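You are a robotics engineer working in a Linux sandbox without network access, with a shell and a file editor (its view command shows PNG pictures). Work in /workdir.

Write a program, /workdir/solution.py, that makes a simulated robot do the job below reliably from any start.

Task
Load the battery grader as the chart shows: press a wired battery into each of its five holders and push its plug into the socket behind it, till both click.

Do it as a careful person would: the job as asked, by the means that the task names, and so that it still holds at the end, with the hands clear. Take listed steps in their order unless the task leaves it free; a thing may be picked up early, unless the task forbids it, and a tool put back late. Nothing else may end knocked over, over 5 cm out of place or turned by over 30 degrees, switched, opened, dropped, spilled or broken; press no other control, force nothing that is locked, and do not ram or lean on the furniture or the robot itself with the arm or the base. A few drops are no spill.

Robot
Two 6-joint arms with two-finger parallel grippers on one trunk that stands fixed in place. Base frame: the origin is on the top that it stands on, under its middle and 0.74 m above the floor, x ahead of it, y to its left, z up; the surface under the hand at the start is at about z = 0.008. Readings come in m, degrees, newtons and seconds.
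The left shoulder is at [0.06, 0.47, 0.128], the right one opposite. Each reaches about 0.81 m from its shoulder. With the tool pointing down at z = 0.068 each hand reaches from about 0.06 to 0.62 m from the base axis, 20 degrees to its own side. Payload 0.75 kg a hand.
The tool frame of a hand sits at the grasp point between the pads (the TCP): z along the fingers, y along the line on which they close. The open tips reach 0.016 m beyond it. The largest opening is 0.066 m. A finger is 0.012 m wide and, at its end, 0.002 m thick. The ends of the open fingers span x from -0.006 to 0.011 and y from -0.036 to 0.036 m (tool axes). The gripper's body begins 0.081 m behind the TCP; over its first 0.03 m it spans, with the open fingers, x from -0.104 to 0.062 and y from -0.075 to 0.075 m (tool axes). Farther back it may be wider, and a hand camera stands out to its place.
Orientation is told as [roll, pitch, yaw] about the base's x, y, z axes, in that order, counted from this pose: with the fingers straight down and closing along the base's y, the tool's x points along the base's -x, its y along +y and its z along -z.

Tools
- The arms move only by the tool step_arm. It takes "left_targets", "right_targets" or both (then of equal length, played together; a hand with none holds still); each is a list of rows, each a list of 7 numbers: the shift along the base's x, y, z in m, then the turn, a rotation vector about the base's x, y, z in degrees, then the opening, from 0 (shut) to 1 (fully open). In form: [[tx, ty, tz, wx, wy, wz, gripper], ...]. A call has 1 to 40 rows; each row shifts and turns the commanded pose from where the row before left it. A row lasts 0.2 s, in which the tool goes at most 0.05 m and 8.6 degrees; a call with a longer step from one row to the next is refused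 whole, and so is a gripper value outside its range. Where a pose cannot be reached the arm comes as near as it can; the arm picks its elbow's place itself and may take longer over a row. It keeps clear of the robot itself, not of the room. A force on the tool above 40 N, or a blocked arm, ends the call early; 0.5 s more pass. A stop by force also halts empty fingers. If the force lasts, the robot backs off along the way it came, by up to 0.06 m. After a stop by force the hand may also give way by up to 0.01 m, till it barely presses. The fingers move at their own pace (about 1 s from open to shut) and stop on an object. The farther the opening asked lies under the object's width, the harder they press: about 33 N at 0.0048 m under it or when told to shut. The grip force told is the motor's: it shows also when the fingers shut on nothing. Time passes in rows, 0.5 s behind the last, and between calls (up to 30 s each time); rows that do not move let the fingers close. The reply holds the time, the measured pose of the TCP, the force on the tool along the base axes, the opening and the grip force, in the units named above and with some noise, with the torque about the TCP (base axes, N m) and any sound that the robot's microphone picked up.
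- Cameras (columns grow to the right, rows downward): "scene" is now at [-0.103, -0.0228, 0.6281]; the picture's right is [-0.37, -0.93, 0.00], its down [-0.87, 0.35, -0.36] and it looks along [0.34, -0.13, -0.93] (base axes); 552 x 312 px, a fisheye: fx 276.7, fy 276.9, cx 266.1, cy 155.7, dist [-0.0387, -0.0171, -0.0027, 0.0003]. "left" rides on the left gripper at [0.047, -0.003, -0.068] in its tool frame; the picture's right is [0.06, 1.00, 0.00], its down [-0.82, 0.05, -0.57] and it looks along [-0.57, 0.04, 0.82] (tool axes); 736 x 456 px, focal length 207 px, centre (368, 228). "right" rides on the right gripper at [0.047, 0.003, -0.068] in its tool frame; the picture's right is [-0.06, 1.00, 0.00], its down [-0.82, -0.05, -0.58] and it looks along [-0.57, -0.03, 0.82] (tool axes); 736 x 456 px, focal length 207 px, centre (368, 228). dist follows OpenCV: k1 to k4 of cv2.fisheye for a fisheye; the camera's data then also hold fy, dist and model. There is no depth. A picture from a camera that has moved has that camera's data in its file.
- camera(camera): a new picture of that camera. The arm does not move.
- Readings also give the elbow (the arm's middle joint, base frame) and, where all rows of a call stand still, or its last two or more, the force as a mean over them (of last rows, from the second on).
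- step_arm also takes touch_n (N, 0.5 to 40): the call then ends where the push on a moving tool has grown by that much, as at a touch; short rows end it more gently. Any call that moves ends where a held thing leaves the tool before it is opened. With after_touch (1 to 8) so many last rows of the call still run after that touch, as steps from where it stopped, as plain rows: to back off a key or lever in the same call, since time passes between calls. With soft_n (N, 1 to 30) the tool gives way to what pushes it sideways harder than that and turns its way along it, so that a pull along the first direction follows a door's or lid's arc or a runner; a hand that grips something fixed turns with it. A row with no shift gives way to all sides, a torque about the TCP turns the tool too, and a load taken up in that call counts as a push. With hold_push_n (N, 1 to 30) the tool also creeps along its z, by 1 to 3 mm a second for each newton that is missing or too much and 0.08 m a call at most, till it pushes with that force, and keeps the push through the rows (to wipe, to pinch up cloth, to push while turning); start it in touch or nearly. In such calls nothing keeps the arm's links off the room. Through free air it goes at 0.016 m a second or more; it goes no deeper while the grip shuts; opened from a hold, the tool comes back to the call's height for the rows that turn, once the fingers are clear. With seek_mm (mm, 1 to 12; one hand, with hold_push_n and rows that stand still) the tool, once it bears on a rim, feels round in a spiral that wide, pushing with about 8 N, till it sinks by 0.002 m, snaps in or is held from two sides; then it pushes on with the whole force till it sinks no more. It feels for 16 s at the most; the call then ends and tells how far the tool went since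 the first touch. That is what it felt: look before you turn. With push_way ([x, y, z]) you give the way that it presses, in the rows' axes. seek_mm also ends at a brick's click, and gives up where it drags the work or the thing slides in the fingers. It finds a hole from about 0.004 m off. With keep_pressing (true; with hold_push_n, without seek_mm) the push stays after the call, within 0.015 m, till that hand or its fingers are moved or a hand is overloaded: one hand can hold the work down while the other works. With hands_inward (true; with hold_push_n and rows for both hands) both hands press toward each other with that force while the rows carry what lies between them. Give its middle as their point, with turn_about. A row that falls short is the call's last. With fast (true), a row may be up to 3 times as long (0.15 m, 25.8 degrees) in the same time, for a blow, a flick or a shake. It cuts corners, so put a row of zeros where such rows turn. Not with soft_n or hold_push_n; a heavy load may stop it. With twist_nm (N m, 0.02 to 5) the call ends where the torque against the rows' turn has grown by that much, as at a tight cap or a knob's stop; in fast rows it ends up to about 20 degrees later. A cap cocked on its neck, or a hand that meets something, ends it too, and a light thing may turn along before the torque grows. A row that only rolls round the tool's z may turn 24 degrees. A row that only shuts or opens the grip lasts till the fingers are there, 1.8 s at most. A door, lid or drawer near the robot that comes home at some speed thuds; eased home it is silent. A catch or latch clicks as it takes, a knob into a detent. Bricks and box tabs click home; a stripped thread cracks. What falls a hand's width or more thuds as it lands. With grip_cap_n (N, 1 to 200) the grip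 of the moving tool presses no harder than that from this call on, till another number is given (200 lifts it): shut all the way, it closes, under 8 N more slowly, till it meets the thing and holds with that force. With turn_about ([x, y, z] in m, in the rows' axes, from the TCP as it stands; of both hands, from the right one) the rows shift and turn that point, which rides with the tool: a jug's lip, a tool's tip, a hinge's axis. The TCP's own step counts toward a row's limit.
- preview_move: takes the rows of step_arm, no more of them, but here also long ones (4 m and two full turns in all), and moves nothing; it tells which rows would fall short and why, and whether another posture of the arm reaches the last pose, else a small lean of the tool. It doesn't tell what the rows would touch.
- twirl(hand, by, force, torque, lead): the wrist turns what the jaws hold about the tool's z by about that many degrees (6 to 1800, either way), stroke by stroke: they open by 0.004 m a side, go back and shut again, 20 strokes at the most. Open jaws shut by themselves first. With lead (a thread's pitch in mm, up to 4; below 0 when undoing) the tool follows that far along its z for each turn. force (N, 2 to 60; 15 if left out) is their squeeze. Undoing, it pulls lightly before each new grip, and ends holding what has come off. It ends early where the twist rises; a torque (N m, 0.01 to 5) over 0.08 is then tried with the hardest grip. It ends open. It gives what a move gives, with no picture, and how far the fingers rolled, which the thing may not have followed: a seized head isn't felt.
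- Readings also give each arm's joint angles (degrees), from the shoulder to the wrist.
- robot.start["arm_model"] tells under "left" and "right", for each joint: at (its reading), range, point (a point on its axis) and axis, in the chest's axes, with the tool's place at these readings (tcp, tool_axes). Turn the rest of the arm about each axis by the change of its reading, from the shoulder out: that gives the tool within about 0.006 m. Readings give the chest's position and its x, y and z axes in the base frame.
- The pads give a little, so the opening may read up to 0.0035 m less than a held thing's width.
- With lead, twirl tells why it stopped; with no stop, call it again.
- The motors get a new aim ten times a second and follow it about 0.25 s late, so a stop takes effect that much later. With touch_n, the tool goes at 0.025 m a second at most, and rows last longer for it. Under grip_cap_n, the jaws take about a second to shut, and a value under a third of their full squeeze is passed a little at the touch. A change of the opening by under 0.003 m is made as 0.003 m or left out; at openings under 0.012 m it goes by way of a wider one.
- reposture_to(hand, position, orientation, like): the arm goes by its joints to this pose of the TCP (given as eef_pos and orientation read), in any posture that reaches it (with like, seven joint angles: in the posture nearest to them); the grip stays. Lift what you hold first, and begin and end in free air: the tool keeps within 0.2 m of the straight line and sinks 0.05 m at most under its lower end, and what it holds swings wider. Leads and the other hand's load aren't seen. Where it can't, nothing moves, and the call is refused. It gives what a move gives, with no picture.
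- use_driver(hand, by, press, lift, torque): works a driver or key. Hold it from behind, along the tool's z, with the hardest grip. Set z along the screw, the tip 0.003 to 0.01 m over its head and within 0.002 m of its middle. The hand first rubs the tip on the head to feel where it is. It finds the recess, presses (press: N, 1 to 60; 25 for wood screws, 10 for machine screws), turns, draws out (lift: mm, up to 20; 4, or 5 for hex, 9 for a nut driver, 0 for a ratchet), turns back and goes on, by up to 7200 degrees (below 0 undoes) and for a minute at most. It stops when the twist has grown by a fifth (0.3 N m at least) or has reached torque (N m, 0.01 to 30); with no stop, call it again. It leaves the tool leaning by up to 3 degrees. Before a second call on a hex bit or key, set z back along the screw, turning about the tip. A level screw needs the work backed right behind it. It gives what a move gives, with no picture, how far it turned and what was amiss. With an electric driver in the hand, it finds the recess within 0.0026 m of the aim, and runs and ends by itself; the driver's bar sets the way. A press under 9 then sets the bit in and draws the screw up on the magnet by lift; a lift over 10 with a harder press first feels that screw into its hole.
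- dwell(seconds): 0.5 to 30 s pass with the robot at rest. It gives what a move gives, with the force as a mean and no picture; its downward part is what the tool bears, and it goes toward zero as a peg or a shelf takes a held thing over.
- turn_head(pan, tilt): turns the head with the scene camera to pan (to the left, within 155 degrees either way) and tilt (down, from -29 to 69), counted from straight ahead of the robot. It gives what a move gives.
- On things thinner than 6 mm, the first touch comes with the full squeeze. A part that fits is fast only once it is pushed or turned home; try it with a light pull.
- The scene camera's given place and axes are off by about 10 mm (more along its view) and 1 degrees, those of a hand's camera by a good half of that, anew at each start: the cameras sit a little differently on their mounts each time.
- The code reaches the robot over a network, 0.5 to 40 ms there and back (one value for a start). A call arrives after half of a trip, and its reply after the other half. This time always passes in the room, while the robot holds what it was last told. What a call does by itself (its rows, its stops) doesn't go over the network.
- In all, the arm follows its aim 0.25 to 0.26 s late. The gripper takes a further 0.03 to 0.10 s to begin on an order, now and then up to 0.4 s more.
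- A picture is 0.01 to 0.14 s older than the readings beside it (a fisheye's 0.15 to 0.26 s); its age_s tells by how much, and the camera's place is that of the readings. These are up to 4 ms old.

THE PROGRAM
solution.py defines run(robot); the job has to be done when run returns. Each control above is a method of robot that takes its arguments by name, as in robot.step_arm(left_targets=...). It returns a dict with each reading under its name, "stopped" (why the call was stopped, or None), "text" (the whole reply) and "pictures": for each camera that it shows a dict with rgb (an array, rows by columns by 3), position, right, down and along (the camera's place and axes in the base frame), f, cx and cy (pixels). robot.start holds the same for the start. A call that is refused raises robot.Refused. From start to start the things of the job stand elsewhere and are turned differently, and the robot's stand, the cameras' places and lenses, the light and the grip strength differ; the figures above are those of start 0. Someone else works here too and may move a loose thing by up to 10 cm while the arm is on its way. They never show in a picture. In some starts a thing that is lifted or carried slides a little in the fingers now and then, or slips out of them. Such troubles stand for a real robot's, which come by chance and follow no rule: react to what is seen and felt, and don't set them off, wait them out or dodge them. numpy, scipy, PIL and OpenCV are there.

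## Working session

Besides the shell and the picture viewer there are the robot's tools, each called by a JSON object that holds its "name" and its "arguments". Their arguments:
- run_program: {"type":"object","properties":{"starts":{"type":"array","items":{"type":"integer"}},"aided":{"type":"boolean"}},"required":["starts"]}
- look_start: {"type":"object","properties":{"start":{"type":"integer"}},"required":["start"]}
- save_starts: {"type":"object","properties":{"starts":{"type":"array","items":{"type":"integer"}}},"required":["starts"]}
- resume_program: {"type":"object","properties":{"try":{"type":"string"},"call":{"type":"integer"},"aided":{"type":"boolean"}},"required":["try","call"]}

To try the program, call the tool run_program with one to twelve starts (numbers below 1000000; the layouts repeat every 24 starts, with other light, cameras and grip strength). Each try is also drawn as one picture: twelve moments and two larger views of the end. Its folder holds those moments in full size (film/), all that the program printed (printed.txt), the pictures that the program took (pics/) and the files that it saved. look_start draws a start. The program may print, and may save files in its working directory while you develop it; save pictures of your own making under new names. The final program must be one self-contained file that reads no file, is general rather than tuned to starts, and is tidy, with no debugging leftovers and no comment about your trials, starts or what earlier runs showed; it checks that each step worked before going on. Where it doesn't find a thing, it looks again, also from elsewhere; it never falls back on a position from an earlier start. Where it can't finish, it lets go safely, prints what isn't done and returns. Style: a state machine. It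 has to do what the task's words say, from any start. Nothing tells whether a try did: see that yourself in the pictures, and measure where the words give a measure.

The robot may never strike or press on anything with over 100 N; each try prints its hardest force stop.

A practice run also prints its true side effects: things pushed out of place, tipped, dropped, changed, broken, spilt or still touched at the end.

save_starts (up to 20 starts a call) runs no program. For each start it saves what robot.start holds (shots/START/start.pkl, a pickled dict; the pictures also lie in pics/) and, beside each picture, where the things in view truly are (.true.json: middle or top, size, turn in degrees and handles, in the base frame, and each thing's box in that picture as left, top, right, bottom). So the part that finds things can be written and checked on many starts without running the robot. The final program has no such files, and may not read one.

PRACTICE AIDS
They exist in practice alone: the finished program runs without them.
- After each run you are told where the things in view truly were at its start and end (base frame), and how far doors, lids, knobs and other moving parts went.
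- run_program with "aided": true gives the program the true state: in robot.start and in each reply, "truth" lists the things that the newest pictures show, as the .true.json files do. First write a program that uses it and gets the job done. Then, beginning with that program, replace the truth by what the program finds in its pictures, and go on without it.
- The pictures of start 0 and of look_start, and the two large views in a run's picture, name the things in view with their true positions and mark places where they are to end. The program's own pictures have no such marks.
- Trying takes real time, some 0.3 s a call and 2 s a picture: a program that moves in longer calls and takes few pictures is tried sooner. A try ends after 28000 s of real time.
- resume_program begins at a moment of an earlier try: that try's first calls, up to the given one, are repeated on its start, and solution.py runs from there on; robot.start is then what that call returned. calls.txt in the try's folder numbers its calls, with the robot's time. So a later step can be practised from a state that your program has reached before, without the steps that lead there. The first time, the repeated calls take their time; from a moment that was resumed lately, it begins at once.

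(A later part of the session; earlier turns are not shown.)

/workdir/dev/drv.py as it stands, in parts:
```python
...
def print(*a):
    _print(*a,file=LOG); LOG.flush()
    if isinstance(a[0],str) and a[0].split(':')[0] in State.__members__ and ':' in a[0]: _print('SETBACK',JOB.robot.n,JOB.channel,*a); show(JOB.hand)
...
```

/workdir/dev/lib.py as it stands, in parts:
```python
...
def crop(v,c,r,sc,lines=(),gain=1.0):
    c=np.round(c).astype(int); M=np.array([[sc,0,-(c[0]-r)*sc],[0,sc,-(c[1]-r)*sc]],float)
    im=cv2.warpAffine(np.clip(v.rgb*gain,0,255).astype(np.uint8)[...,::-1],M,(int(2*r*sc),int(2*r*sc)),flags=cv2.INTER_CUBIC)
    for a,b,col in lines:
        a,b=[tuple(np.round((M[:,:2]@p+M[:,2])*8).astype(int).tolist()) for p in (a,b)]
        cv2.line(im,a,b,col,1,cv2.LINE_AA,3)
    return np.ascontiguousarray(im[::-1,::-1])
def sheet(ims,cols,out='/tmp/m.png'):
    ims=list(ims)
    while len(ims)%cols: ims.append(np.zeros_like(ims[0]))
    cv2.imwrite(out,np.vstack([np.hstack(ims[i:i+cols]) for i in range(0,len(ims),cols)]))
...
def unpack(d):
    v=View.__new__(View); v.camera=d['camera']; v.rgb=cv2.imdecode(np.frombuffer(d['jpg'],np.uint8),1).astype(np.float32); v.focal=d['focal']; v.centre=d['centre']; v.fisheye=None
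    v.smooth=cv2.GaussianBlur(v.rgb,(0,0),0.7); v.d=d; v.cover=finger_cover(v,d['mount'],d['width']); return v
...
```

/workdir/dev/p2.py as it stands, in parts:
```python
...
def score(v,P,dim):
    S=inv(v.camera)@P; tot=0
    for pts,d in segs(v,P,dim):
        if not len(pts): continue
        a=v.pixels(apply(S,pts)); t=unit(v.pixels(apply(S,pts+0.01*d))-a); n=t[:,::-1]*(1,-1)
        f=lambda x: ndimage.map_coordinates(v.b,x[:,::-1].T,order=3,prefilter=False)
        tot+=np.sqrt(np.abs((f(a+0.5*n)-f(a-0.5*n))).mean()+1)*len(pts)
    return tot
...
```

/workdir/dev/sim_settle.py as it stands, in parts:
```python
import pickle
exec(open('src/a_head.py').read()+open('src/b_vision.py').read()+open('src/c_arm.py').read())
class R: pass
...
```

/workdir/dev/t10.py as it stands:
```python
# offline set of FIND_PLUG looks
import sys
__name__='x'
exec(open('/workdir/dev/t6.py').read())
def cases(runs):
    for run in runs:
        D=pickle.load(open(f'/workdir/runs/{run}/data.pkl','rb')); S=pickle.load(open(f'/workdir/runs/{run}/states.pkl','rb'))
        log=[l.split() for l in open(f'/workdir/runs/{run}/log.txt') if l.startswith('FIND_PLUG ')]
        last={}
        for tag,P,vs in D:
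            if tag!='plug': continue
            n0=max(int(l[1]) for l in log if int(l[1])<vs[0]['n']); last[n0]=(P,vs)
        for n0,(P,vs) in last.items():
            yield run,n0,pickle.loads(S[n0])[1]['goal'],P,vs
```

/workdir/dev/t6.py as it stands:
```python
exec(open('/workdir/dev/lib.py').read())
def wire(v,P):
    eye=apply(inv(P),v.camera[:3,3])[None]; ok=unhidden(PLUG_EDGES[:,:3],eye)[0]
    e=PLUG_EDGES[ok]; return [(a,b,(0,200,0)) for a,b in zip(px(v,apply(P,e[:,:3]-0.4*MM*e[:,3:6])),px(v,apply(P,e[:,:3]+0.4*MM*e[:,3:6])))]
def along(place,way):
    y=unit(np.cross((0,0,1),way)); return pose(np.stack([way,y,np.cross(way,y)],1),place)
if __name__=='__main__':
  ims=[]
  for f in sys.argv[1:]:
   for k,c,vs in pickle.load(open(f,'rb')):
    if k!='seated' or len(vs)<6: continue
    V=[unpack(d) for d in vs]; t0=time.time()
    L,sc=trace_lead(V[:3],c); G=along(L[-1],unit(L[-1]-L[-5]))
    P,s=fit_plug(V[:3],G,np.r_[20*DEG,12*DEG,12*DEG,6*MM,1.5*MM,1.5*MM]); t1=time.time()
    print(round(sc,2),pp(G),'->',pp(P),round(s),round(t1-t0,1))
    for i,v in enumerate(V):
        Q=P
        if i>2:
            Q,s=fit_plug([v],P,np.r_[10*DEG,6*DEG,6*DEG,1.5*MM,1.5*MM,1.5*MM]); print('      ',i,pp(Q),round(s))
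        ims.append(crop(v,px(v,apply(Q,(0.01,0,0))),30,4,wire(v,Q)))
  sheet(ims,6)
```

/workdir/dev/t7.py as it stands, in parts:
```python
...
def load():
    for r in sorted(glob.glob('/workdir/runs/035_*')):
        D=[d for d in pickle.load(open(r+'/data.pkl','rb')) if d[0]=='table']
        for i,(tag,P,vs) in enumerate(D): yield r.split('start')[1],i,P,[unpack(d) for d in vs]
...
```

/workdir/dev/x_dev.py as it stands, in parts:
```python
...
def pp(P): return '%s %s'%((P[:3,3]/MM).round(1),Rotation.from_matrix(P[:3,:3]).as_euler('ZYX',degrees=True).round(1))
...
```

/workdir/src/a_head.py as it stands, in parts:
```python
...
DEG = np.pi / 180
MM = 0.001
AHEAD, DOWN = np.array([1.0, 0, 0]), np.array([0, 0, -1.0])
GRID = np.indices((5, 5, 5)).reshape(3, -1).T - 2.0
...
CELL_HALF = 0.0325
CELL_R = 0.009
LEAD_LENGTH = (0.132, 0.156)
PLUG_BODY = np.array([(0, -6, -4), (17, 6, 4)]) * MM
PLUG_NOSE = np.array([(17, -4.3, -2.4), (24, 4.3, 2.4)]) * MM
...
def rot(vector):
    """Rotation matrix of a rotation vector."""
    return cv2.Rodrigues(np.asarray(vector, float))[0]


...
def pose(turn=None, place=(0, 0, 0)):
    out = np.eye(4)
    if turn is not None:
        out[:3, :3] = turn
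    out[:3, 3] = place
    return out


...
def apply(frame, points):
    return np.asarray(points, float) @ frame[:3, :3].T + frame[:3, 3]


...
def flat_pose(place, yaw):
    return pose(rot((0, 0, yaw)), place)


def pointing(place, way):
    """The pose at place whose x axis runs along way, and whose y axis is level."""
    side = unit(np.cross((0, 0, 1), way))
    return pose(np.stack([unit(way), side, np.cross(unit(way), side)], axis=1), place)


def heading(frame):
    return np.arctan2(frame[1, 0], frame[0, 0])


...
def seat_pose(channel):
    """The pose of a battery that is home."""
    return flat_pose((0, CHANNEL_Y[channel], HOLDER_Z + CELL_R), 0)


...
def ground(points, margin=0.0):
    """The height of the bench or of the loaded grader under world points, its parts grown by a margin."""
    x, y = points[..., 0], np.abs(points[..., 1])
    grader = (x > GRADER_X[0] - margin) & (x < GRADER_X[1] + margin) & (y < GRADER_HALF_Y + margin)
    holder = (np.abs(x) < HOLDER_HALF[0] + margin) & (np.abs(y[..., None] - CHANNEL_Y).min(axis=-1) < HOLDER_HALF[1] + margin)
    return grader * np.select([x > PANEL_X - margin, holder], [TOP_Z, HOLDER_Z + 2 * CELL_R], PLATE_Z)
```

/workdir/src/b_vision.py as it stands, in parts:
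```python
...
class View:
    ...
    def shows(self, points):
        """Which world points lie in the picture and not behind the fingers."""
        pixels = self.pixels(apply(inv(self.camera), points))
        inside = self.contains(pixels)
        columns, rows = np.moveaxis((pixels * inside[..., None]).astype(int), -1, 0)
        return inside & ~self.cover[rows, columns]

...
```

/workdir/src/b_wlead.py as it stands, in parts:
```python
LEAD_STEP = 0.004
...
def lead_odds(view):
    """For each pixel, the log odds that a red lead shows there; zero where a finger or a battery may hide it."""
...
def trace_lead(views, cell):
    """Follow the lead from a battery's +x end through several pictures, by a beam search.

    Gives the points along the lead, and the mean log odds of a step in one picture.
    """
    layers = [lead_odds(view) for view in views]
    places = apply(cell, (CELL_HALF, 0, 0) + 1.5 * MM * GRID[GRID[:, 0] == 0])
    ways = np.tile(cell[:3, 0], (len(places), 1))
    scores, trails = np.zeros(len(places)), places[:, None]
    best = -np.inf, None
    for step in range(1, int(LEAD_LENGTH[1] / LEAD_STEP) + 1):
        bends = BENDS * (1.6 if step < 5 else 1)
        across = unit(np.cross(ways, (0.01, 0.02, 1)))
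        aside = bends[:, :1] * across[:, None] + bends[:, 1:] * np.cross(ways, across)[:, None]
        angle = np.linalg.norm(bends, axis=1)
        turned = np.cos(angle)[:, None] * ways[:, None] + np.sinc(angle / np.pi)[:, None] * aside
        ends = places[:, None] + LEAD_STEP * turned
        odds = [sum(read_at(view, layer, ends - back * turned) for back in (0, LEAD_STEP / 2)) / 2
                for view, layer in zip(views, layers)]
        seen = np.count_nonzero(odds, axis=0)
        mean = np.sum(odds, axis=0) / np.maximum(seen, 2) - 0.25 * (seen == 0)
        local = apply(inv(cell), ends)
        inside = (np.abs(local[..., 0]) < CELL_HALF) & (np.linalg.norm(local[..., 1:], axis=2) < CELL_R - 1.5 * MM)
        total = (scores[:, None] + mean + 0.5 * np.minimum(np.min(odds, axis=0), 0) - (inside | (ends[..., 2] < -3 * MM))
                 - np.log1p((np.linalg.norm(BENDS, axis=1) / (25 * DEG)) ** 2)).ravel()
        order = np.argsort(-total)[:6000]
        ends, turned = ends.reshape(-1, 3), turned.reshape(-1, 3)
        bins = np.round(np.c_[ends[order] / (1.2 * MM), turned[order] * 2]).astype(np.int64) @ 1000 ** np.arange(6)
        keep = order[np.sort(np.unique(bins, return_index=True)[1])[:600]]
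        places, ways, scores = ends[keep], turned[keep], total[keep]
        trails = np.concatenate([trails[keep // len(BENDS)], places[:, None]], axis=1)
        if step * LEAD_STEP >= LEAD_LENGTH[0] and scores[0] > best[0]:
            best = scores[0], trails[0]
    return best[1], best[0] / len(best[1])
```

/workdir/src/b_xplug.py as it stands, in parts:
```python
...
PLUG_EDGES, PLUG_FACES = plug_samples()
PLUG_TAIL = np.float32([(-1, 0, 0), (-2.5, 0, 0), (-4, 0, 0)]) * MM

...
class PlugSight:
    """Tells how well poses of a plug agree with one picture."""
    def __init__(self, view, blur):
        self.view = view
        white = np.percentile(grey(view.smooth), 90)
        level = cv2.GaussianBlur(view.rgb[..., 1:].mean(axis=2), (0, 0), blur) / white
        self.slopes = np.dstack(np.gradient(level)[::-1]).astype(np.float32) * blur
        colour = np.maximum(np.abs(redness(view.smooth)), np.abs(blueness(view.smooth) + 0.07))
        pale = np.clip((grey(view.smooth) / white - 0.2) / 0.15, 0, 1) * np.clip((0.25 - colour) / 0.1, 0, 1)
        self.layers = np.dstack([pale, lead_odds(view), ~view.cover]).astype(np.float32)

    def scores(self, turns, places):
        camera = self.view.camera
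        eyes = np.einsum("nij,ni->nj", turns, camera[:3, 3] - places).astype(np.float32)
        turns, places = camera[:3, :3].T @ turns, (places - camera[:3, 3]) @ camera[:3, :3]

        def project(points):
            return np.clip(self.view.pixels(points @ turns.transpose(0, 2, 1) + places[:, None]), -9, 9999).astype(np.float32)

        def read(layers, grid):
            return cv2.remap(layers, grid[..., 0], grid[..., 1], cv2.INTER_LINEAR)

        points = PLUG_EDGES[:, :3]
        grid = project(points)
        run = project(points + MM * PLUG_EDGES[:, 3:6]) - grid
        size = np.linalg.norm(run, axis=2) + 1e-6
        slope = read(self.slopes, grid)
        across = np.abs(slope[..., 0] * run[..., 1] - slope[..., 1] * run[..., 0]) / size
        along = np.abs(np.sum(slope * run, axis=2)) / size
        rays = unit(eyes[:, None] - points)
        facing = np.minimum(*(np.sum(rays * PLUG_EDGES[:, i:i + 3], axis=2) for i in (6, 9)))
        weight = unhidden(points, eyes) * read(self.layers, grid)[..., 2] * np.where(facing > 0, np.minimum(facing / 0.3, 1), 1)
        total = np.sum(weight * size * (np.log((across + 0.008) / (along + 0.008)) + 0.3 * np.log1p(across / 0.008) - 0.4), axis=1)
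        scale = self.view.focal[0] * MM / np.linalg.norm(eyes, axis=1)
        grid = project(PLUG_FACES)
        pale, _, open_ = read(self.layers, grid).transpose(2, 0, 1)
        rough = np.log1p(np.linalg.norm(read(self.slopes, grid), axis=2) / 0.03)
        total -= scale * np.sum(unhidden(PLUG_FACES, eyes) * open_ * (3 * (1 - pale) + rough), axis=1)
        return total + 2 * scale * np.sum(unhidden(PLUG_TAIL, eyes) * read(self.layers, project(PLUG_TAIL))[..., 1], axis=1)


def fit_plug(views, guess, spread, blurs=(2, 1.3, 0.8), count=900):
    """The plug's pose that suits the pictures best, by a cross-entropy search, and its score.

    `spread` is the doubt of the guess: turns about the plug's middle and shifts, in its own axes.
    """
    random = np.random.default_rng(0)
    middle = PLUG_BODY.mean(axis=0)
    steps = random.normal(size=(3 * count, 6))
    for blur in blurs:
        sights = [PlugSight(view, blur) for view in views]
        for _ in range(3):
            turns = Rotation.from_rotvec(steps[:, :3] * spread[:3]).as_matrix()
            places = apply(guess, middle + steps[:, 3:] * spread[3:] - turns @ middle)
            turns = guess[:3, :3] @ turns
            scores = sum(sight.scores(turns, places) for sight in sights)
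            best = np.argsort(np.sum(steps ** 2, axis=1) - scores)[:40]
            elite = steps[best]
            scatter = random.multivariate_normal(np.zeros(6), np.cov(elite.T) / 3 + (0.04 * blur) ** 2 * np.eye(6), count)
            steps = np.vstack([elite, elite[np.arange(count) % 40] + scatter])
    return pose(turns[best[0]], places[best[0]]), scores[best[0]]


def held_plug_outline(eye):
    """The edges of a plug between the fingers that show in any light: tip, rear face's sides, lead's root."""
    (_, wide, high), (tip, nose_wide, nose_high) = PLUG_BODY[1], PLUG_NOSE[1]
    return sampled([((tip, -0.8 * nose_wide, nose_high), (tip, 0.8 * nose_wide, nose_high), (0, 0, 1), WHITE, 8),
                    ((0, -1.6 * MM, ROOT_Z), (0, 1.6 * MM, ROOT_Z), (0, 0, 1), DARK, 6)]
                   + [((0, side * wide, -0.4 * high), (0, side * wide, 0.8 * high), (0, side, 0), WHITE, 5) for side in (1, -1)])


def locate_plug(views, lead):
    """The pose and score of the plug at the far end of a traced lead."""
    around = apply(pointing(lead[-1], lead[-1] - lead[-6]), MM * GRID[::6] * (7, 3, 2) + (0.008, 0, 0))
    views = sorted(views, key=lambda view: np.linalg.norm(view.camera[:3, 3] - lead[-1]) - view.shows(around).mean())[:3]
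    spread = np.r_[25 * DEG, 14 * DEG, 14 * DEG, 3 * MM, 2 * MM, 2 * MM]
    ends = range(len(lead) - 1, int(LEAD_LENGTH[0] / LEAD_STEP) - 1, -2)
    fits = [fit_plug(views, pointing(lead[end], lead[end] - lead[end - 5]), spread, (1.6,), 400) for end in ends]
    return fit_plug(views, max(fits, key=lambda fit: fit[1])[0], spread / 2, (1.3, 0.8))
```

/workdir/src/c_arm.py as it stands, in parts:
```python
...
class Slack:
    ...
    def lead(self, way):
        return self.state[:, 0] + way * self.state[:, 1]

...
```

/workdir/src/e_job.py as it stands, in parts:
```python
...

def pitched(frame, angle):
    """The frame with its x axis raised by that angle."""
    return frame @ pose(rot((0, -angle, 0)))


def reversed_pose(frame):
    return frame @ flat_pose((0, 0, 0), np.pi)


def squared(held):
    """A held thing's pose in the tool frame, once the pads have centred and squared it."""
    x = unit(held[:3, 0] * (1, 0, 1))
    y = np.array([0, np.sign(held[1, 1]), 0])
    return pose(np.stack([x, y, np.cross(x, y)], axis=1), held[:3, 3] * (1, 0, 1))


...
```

```bash
cd /workdir; python3 - <<'EOF'
import re
p='src/b_wlead.py'; s=open(p).read()
s=s.replace('''        total = (scores[:, None] + mean + 0.5 * np.minimum(np.min(odds, axis=0), 0) - (inside | (ends[..., 2] < -3 * MM))
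''','''        sunk = ends[..., 2] < ground(ends, -5 * MM) - 3 * MM
        total = (scores[:, None] + mean + 0.5 * np.minimum(np.min(odds, axis=0), 0) - inside - 2 * sunk
''')
open(p,'w').write(s)
p='src/b_xplug.py'; s=open(p).read()
s=s.replace('''        self.layers = np.dstack([pale, lead_odds(view), ~view.cover]).astype(np.float32)
''','''        lead = lead_odds(view)
        plain = ~view.cover & (ndimage.maximum_filter(lead, 5) < 0)
        self.layers = np.dstack([pale, lead, ~view.cover, plain]).astype(np.float32)
''').replace("read(self.layers, grid)[..., 2] * np.where","read(self.layers, grid)[..., 3] * np.where").replace("pale, _, open_ = read(self.layers, grid).transpose(2, 0, 1)","pale, _, open_, _ = read(self.layers, grid).transpose(2, 0, 1)")
s=s.replace("ndimage.maximum_filter(lead, 5) < 0)","ndimage.maximum_filter(lead, 5) <= 0)")
s=s[:s.index('def fit_plug')]+'''def fit_plug(sights, guess, spread, count=900):
    """The plug's pose that suits the pictures best, by a cross-entropy search, and its score.

    `sights` holds the pictures at each blur. `spread` is the doubt of the guess: turns about the
    plug's middle and shifts, in its own axes.
    """
    random = np.random.default_rng(0)
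    middle = PLUG_BODY.mean(axis=0)
    steps = random.normal(size=(3 * count, 6))
    for blur, pictures in sights.items():
        for _ in range(3):
            turns = Rotation.from_rotvec(steps[:, :3] * spread[:3]).as_matrix()
            places = apply(guess, middle + steps[:, 3:] * spread[3:] - turns @ middle)
            turns = guess[:3, :3] @ turns
            scores = sum(sight.scores(turns, places) for sight in pictures)
            depths = sinking(PLUG_CORNERS @ turns.transpose(0, 2, 1) + places[:, None])
            best = np.argsort(np.sum(steps ** 2, axis=1) + len(pictures) * (depths / MM) ** 2 - scores)[:40]
            elite = steps[best]
            scatter = random.multivariate_normal(np.zeros(6), np.cov(elite.T) / 3 + (0.04 * blur) ** 2 * np.eye(6), count)
            steps = np.vstack([elite, elite[np.arange(count) % 40] + scatter])
    return pose(turns[best[0]], places[best[0]]), scores[best[0]]


def sights_of(views, blurs):
    return {blur: [PlugSight(view, blur) for view in views] for blur in blurs}


def sinking(points):
    """How deep the lowest of some points of a thing lies in the bench or the grader."""
    return np.maximum(np.max(ground(points, -5 * MM) - points[..., 2], axis=-1), 0)


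'''+s[s.index('def held_plug_outline'):s.index('def locate_plug')]+'''def locate_plug(views, lead):
    """The pose and score of the plug at the far end of a traced lead."""
    around = apply(pointing(lead[-1], lead[-1] - lead[-6]), MM * GRID[::6] * (7, 3, 2) + (0.008, 0, 0))
    views = sorted(views, key=lambda view: np.linalg.norm(view.camera[:3, 3] - lead[-1]) - view.shows(around).mean())[:3]
    coarse, fine = sights_of(views, (1.6,)), sights_of(views, (1.3, 0.8))
    spread = np.r_[25 * DEG, 16 * DEG, 16 * DEG, 3 * MM, 2 * MM, 2 * MM]
    ends = range(len(lead) - 1, int(LEAD_LENGTH[0] / LEAD_STEP) - 2, -2)
    guesses = [rolled(pointing(lead[end], lead[end] - lead[end - 4]), roll * DEG) for end in ends for roll in (0, 60, -60)]
    fits = sorted((fit_plug(coarse, guess, spread, 300) for guess in guesses), key=lambda fit: -fit[1])
    return max((fit_plug(fine, plug, spread / 2, 500) for plug, _ in fits[:3]), key=lambda fit: fit[1])
'''
s=s.replace("PLUG_TAIL = ","PLUG_CORNERS = np.array([corner for box in (PLUG_BODY, PLUG_NOSE) for corner in product(*box.T)])\nPLUG_TAIL = ")
open(p,'w').write(s)
p='src/a_head.py'; s=open(p).read()
s=s.replace('''def heading(frame):''','''def pitched(frame, angle):
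    """The frame with its x axis raised by that angle."""
    return frame @ pose(rot((0, -angle, 0)))


def rolled(frame, angle):
    return frame @ pose(rot((angle, 0, 0)))


def reversed_pose(frame):
    return frame @ flat_pose((0, 0, 0), np.pi)


def heading(frame):''')
open(p,'w').write(s)
p='src/e_job.py'; s=open(p).read()
s=s[:s.index('def pitched')]+s[s.index('def squared'):]
open(p,'w').write(s)
EOF
cat > dev/t11.py <<'EOF'
exec(open('/workdir/dev/t10.py').read())
C=pickle.load(open('/tmp/cases.pkl','rb')); ims=[]
def draw(v,P,L,r=100,sc=1.9):
    q=px(v,L); return crop(v,px(v,apply(P,(0,0,0))),r,sc,wire(v,P)+[(a,a+0.3*(b-a),(255,0,0)) for a,b in zip(q,q[1:])])
for i in map(int,sys.argv[1:]):
    run,n0,ch,P0,vs=C[i]; V=[unpack(d) for d in vs][:NV if 'NV' in globals() else 12]; t0=time.time()
    L,sc=trace_lead(V,seat_pose(ch)); t1=time.time(); P,s=locate_plug(V,L); t2=time.time()
    B,bs=trace_lead(V,reversed_pose(P)@pose(None,(-CELL_HALF,0,0)))
    gaps=np.linalg.norm(B[:30,None]-L,axis=2).min(axis=1)
    print(i,ch,len(V),'lead %.2f len %d'%(sc,len(L)),pp(P),round(s),'back %.2f gap %.1f max %.1f'%(bs,gaps.mean()/MM,gaps.max()/MM),'t %.1f %.1f'%(t1-t0,t2-t1),flush=True)
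    vv=sorted(V,key=lambda v:-v.shows(np.vstack([L,apply(P,PLUG_CORNERS)])).mean())
    im=draw(vv[0],P,L); cv2.putText(im,str(i),(3,14),0,0.5,(0,255,255)); ims.append(im)
sheet(ims,5)
EOF
python3 dev/t11.py 0 6 12 15 24 29 30 33 42 49 44 45 55 57 58 65 68 74 75 80
```

```text
0 4 9 lead 0.33 len 36 [ -76.  -144.8    6.9] [-148.     9.7   -8.4] 299 back 0.44 gap 3.5 max 14.2 t 0.9 3.3
6 4 9 lead -0.19 len 40 [ -45.4 -143.6   18.6] [ 89.2  13.3 -23.2] 56 back -0.57 gap 48.4 max 80.4 t 0.8 4.5
12 4 12 lead 0.03 len 40 [ -19.2 -123.2   53.9] [-1.4 -7.9 58.2] 26 back 0.05 gap 6.6 max 19.0 t 1.0 4.4
15 4 12 lead 0.51 len 37 [   6.9 -259.     5.5] [-30.8  -2.1  14.7] 308 back 0.56 gap 1.6 max 3.2 t 1.0 3.9
24 4 3 lead 0.43 len 37 [-67.8 -86.8   5. ] [-174.1   -0.5    2.4] 340 back 0.47 gap 1.6 max 5.2 t 0.4 3.9
29 4 6 lead 0.43 len 37 [ 99.3 -43.4  32.4] [133.9  70.7  41. ] 88 back 0.47 gap 2.3 max 3.6 t 0.6 3.8
30 4 12 lead 0.45 len 37 [100.4 -42.4  30.8] [ 60.4  58.9 -21.9] 16 back 0.51 gap 1.3 max 2.6 t 1.0 3.6
33 3 3 lead 0.40 len 37 [126.7 -57.   65.6] [-20.4 -59.4  -2.4] 141 back 0.07 gap 9.1 max 21.8 t 0.4 3.6
42 0 12 lead 0.34 len 34 [ 7.  90.5 54.3] [-152.1  -74.4   66. ] 20 back 0.24 gap 3.4 max 10.0 t 1.0 2.6
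49 0 9 lead 0.36 len 34 [-2.5 87.5 60.9] [  13.9  -60.4 -151.7] -18 back 0.38 gap 2.5 max 9.4 t 0.8 2.6
44 1 3 lead 0.57 len 38 [ 94.  135.3  10.8] [33.8  0.1  0.9] 154 back 0.54 gap 3.5 max 9.2 t 0.4 3.7
45 1 3 lead 0.56 len 39 [ 89.3 137.4  11.4] [39.3  0.8  0.3] 187 back 0.26 gap 13.4 max 47.1 t 0.4 4.1
55 0 3 lead 0.58 len 37 [107.6 100.2  17.6] [-66.6  -1.3   2.5] 96 back 0.57 gap 4.9 max 12.8 t 0.4 3.6
57 1 3 lead 0.20 len 38 [108.3 103.4  14. ] [-60.2  -1.    5. ] 89 back 0.42 gap 37.4 max 60.5 t 0.4 3.7
58 1 9 lead 0.21 len 38 [106.5  97.8  12.1] [-64.7  -3.    2.1] 146 back 0.43 gap 36.7 max 60.0 t 0.8 3.5
65 1 9 lead 0.20 len 38 [113.  107.9   9.2] [59.9  0.1 -1.5] 81 back -0.44 gap 36.9 max 82.5 t 0.8 3.4
68 1 9 lead 0.21 len 37 [108.3 112.1  11. ] [65.  -0.4 -7.1] 112 back 0.18 gap 2.5 max 4.4 t 0.7 3.4
74 0 6 lead 0.57 len 36 [137.2 157.9  77.7] [ 28.3 -36.2 -64.4] 259 back 0.57 gap 2.0 max 2.3 t 0.5 2.8
75 0 6 lead 0.54 len 37 [137.  158.4  78. ] [ 27.6 -36.  -61.2] 306 back 0.55 gap 1.3 max 2.0 t 0.5 3.5
80 0 12 lead 0.51 len 34 [123.4 147.   82.9] [ 93.1 -11.4 -36.6] 48 back 0.50 gap 0.9 max 2.0 t 1.0 2.3
```

View /tmp/m.png

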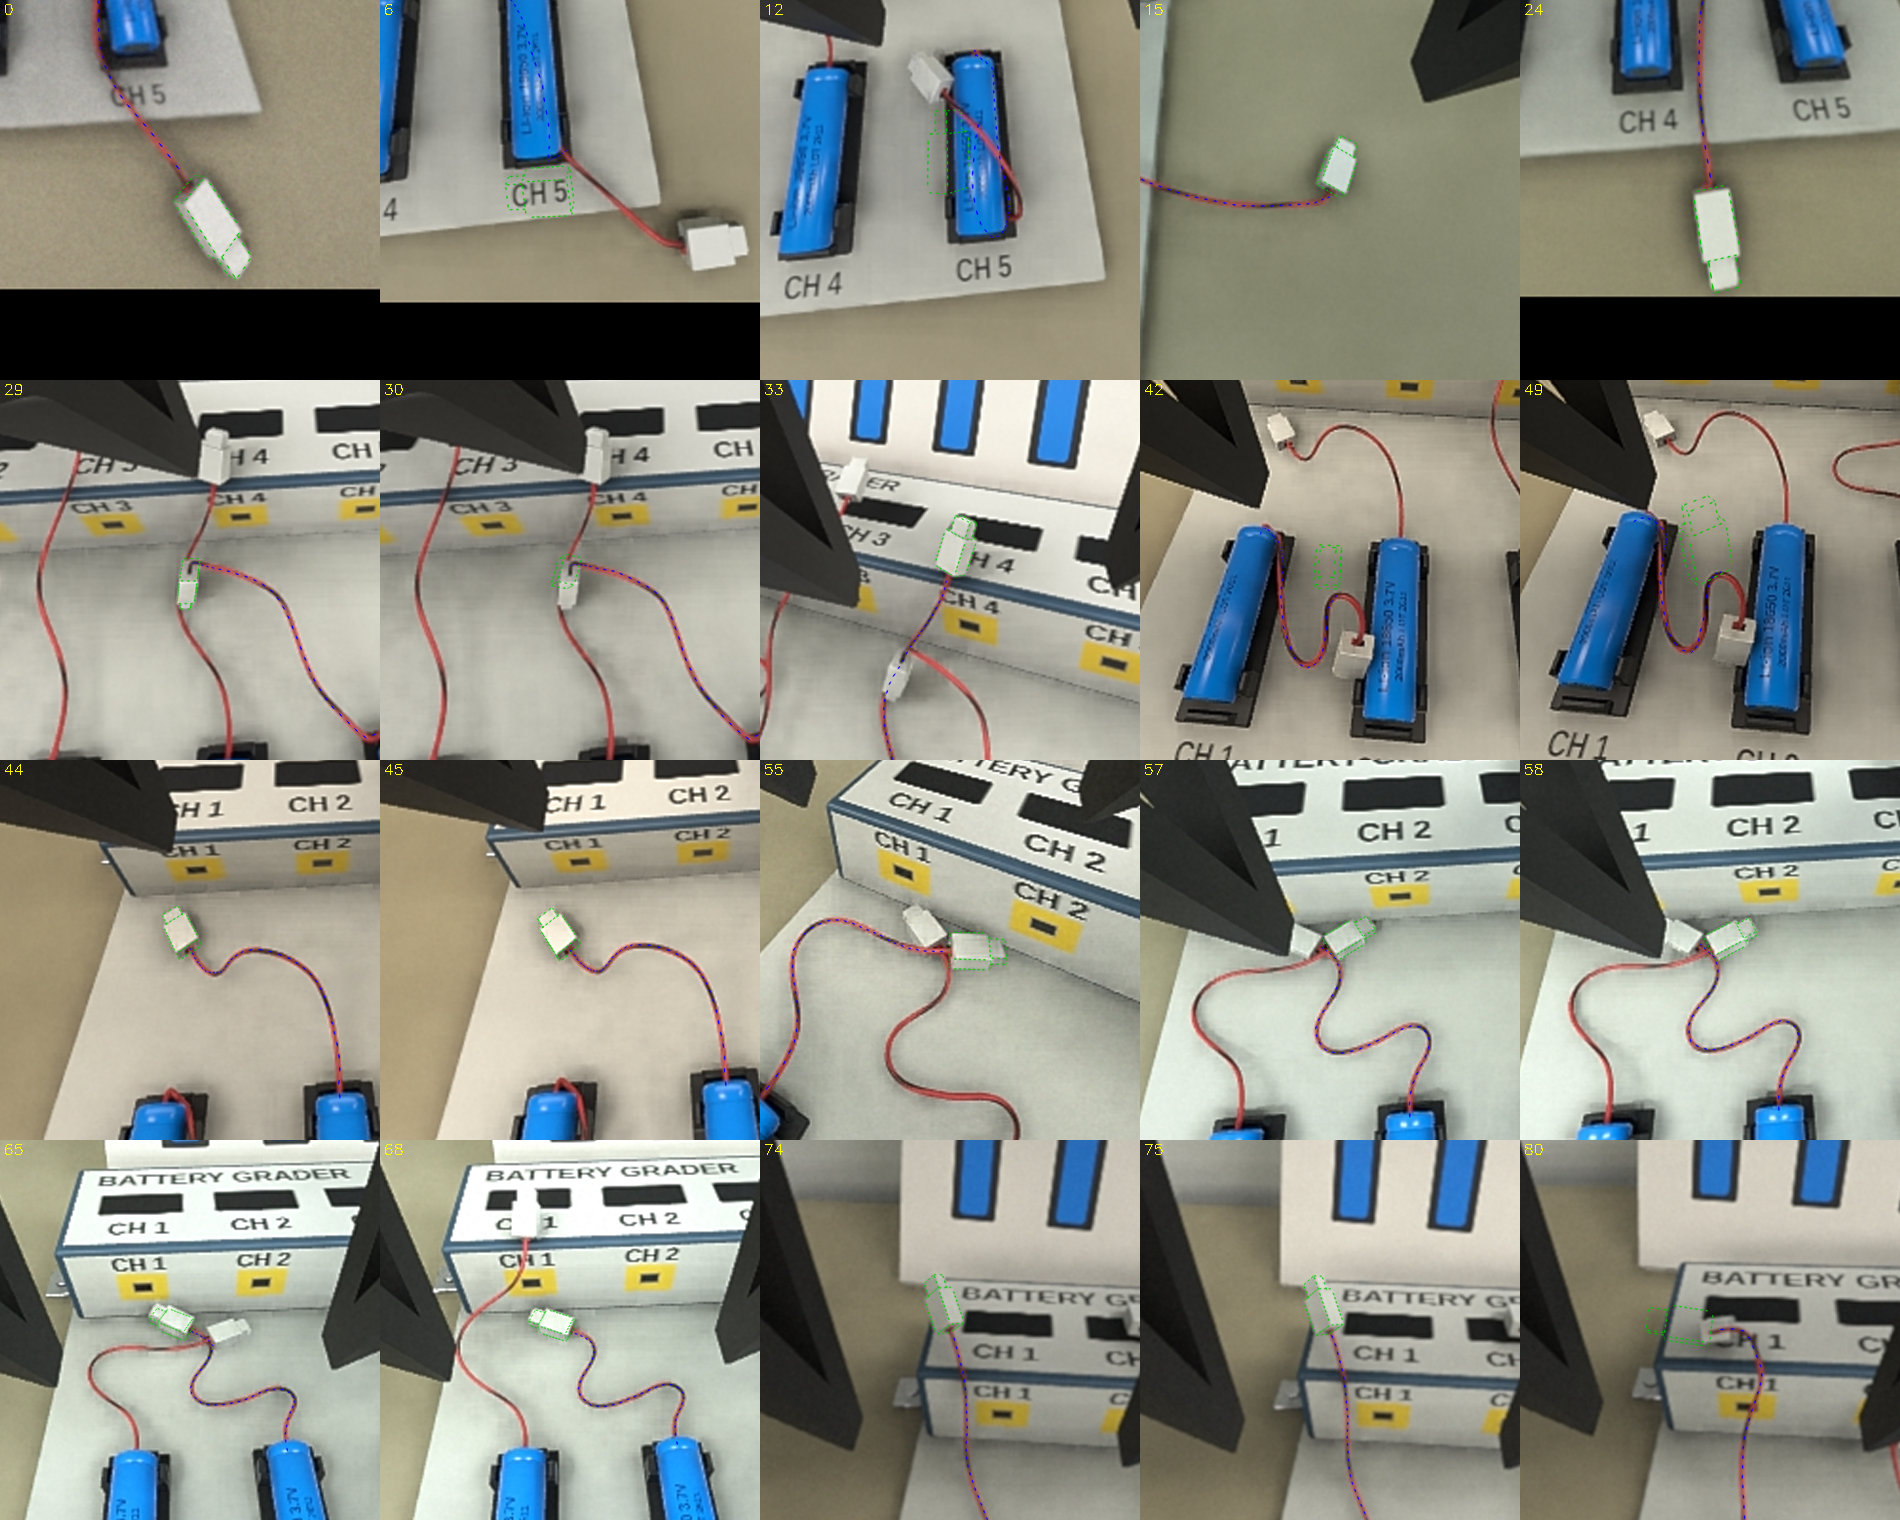

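```bash
cd /workdir; grep -h -o "heard: [a-z ,]*" runs/04*/log.txt runs/036*/log.txt | sort | uniq -c; python3 - <<'EOF'
p='src/b_wlead.py'; s=open(p).read()
s=s.replace('''    Gives the points along the lead, and the mean log odds of a step in one picture.
''','''    Gives the best trace of each likely length, the best of all first: its points, and the mean
    log odds of a step in one picture.
''').replace('''    best = -np.inf, None
''','''    traces = []
''').replace('''        if step * LEAD_STEP >= LEAD_LENGTH[0] and scores[0] > best[0]:
            best = scores[0], trails[0]
    return best[1], best[0] / len(best[1])
''','''        if step * LEAD_STEP >= LEAD_LENGTH[0]:
            traces.append((trails[0], scores[0] / (step + 1)))
    return sorted(traces, key=lambda trace: -trace[1] * len(trace[0]))
''')
open(p,'w').write(s)
p='src/a_head.py'; s=open(p).read()
s=s.replace("LEAD_LENGTH = (0.132, 0.156)","LEAD_LENGTH = (0.135, 0.165)")
open(p,'w').write(s)
p='src/b_xplug.py'; s=open(p).read()
s=s[:s.index('def locate_plug')]+'''def locate_plug(views, traces):
    """The pose and score of the plug at the far end of a lead, and the trace that leads to it."""
    lead = traces[0][0]
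    around = apply(pointing(lead[-1], lead[-1] - lead[-6]), MM * GRID[::6] * (7, 5, 5) + (0.008, 0, 0))
    views = sorted(views, key=lambda view: np.linalg.norm(view.camera[:3, 3] - lead[-1]) - view.shows(around).mean())[:3]
    coarse, fine = sights_of(views, (1.6,)), sights_of(views, (1.3, 0.8))
    spread = np.r_[25 * DEG, 16 * DEG, 16 * DEG, 3 * MM, 2 * MM, 2 * MM]
    leads = [lead[:-2], lead[:-4]] + [trace[0] for trace in traces]
    fits = [(*fit_plug(coarse, rolled(pointing(lead[-1], lead[-1] - lead[-4]), roll * DEG), spread, 250), lead)
            for lead in leads for roll in (0, 60, -60)]
    fits = [(*fit_plug(fine, plug, spread / 2, 500), lead) for plug, _, lead in sorted(fits, key=lambda fit: -fit[1])[:3]]
    return max(fits, key=lambda fit: fit[1])


def belongs(views, plug, lead):
    """Whether the lead that leaves a plug, followed backward, is the traced one."""
    back = trace_lead(views, reversed_pose(plug) @ pose(None, -CELL_HALF * AHEAD))[0][0]
    return np.linalg.norm(back[:30, None] - lead, axis=2).min(axis=1).mean() < 0.02
'''
open(p,'w').write(s)
p='dev/t11.py'; s=open(p).read()
s=s.replace("L,sc=trace_lead(V,seat_pose(ch)); t1=time.time(); P,s=locate_plug(V,L)","T=trace_lead(V,seat_pose(ch)); sc=T[0][1]; t1=time.time(); P,s,L=locate_plug(V,T)").replace("(-CELL_HALF,0,0)))","(-CELL_HALF,0,0)))[0]")
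open(p,'w').write(s)
EOF
python3 dev/t11.py 29 30 36 40 42 43 49 50 53 57 65 80 81 82 54 > /tmp/o1.txt; cat /tmp/o1.txt
```

```text
      1 heard: pop
     84 heard: snap
29 4 6 lead 0.43 len 37 [ 99.3 -43.4  32.4] [134.9  70.7  41.5] 88 back 0.52 gap 2.4 max 4.7 t 0.6 6.6
30 4 12 lead 0.41 len 37 [ 99.4 -43.8  32.7] [132.1  69.6  40.6] 92 back 0.51 gap 1.9 max 2.9 t 1.1 6.9
36 4 12 lead 0.28 len 42 [ 99.  -42.8  32.5] [138.   72.5  41.6] 90 back 0.50 gap 1.7 max 3.2 t 1.0 6.5
40 4 6 lead 0.48 len 37 [ 99.4 -43.4  32.5] [134.6  70.7  41.6] 82 back 0.56 gap 2.7 max 5.8 t 0.6 6.8
42 0 12 lead 0.33 len 41 [-22.2  76.3  75.4] [-178.   -51.4   81.1] 104 back 0.30 gap 2.6 max 7.0 t 1.0 6.7
43 0 12 lead 0.31 len 31 [-0.1 86.7 54.1] [  1.  -20.  -29.8] 43 back 0.29 gap 3.8 max 9.3 t 1.1 7.0
49 0 9 lead 0.34 len 31 [ 0.3 82.5 55.3] [  1.6 -22.7 -77.4] 7 back 0.38 gap 3.3 max 10.3 t 0.9 7.0
50 0 9 lead 0.34 len 42 [-14.1  77.   81.1] [177.2 -13.1 123. ] 70 back 0.21 gap 28.5 max 61.3 t 0.9 7.0
53 0 12 lead 0.29 len 41 [-6.6 74.7 88.6] [160.2 -29.2 -92.5] 25 back -0.33 gap 27.8 max 57.4 t 1.1 7.0
57 1 3 lead 0.20 len 34 [106.9 102.   16. ] [-49.6  12.1   2.8] 81 back 0.41 gap 39.0 max 60.6 t 0.4 6.9
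65 1 9 lead 0.20 len 35 [111.3 108.1  11.9] [ 69.8 -25.8  -4.1] 150 back -0.46 gap 38.6 max 83.0 t 0.8 6.6
80 0 12 lead 0.49 len 39 [131.1 146.6  75.2] [ -8.4  35.7 -12.5] 182 back 0.45 gap 1.7 max 2.6 t 1.1 6.5
81 0 12 lead 0.51 len 37 [130.8 146.7  75.6] [ -9.   34.9 -18.1] 186 back 0.46 gap 1.4 max 2.2 t 1.0 6.2
82 0 6 lead 0.52 len 37 [130.9 146.4  75.7] [-6.  34.9 -9.9] 166 back 0.47 gap 2.0 max 3.4 t 0.5 5.7
54 1 3 lead 0.54 len 42 [  0.8  66.3 147.5] [ 90.8 -53.5  -0.5] 586 back 0.47 gap 3.4 max 10.2 t 0.3 5.3
```

View /tmp/m.png

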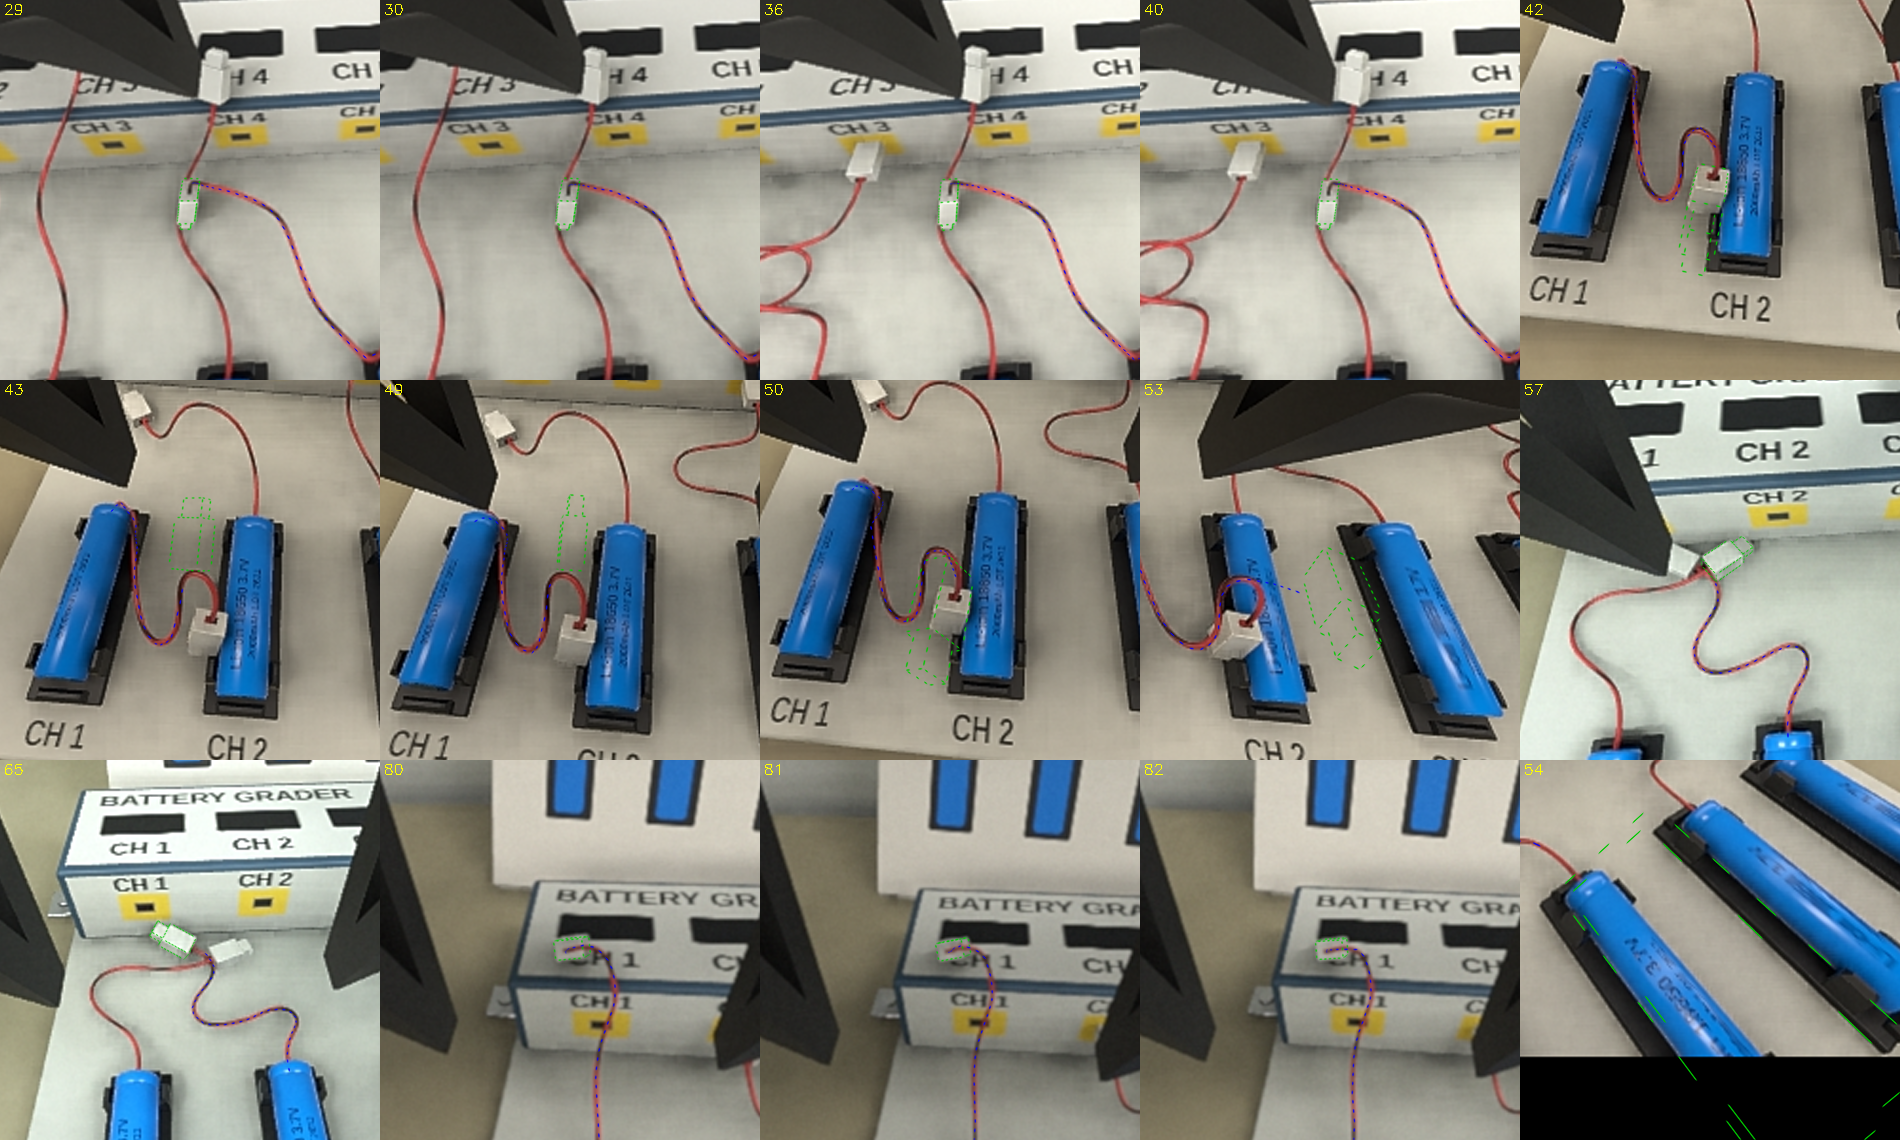

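```bash
cd /workdir; cat > /tmp/w.py <<'EOF'
exec(open('/workdir/dev/t10.py').read())
C=pickle.load(open('/tmp/cases.pkl','rb')); ims=[]
run,n0,ch,P0,vs=C[42]; V=[unpack(d) for d in vs]
T=trace_lead(V,seat_pose(ch)); print([(len(t[0]),round(t[1]*len(t[0]),1)) for t in T]); print((max(T,key=lambda t:len(t[0]))[0][24:]/MM).round(0).tolist())
print([(v.camera[:3,3]/MM).round(0).tolist() for v in V])
vv=V[-3:]+V[3:6]; S=sights_of(vv,(1.6,1.0))
fits=[fit_plug(S,rolled(pointing((-0.015,0.08,z),(-0.3,0.1,-1)),r),np.r_[25*DEG,16*DEG,16*DEG,5*MM,5*MM,5*MM],400) for z in (0.035,0.045,0.055) for r in (0,1,-1)]
P,s=max(fits,key=lambda f:f[1]); print(pp(P),s,[round(PlugSight(v,0.8).scores(P[None,:3,:3],P[None,:3,3])[0]) for v in V])
L=max(T,key=lambda t:len(t[0]))[0]
for v in V[3:]:
    q=px(v,L); ims.append(crop(v,px(v,apply(P,(0,0,0))),50,3,wire(v,P)+[(a,a+0.3*(b-a),(255,0,0)) for a,b in zip(q,q[1:])]))
sheet(ims,5)
EOF
python3 /tmp/w.py
```

```text
[(35, np.float64(11.6)), (36, np.float64(11.3)), (37, np.float64(11.0)), (38, np.float64(10.6)), (39, np.float64(9.9)), (40, np.float64(9.2)), (41, np.float64(8.5)), (42, np.float64(7.7))]
[[-19.0, 96.0, 27.0], [-19.0, 93.0, 30.0], [-18.0, 92.0, 34.0], [-16.0, 90.0, 37.0], [-13.0, 90.0, 40.0], [-10.0, 90.0, 43.0], [-7.0, 90.0, 45.0], [-4.0, 89.0, 48.0], [-2.0, 88.0, 51.0], [-2.0, 86.0, 54.0], [-2.0, 84.0, 58.0], [-3.0, 83.0, 61.0], [-4.0, 81.0, 65.0], [-6.0, 80.0, 68.0], [-8.0, 79.0, 72.0], [-10.0, 78.0, 75.0], [-11.0, 77.0, 79.0], [-13.0, 76.0, 82.0]]
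[[-43.0, 66.0, 195.0], [25.0, 109.0, 204.0], [-47.0, 143.0, 196.0], [-51.0, 67.0, 192.0], [10.0, 111.0, 201.0], [-58.0, 145.0, 200.0], [-12.0, 93.0, 193.0], [52.0, 138.0, 204.0], [-15.0, 176.0, 197.0], [-56.0, 48.0, 193.0], [11.0, 89.0, 203.0], [-55.0, 115.0, 198.0]]
[-12.5  79.1  36. ] [133.9  72.3 -44.5] 230.2473237252052 [51, 29, 34, 54, 28, 24, 69, 0, 53, 46, 36, 49]
```

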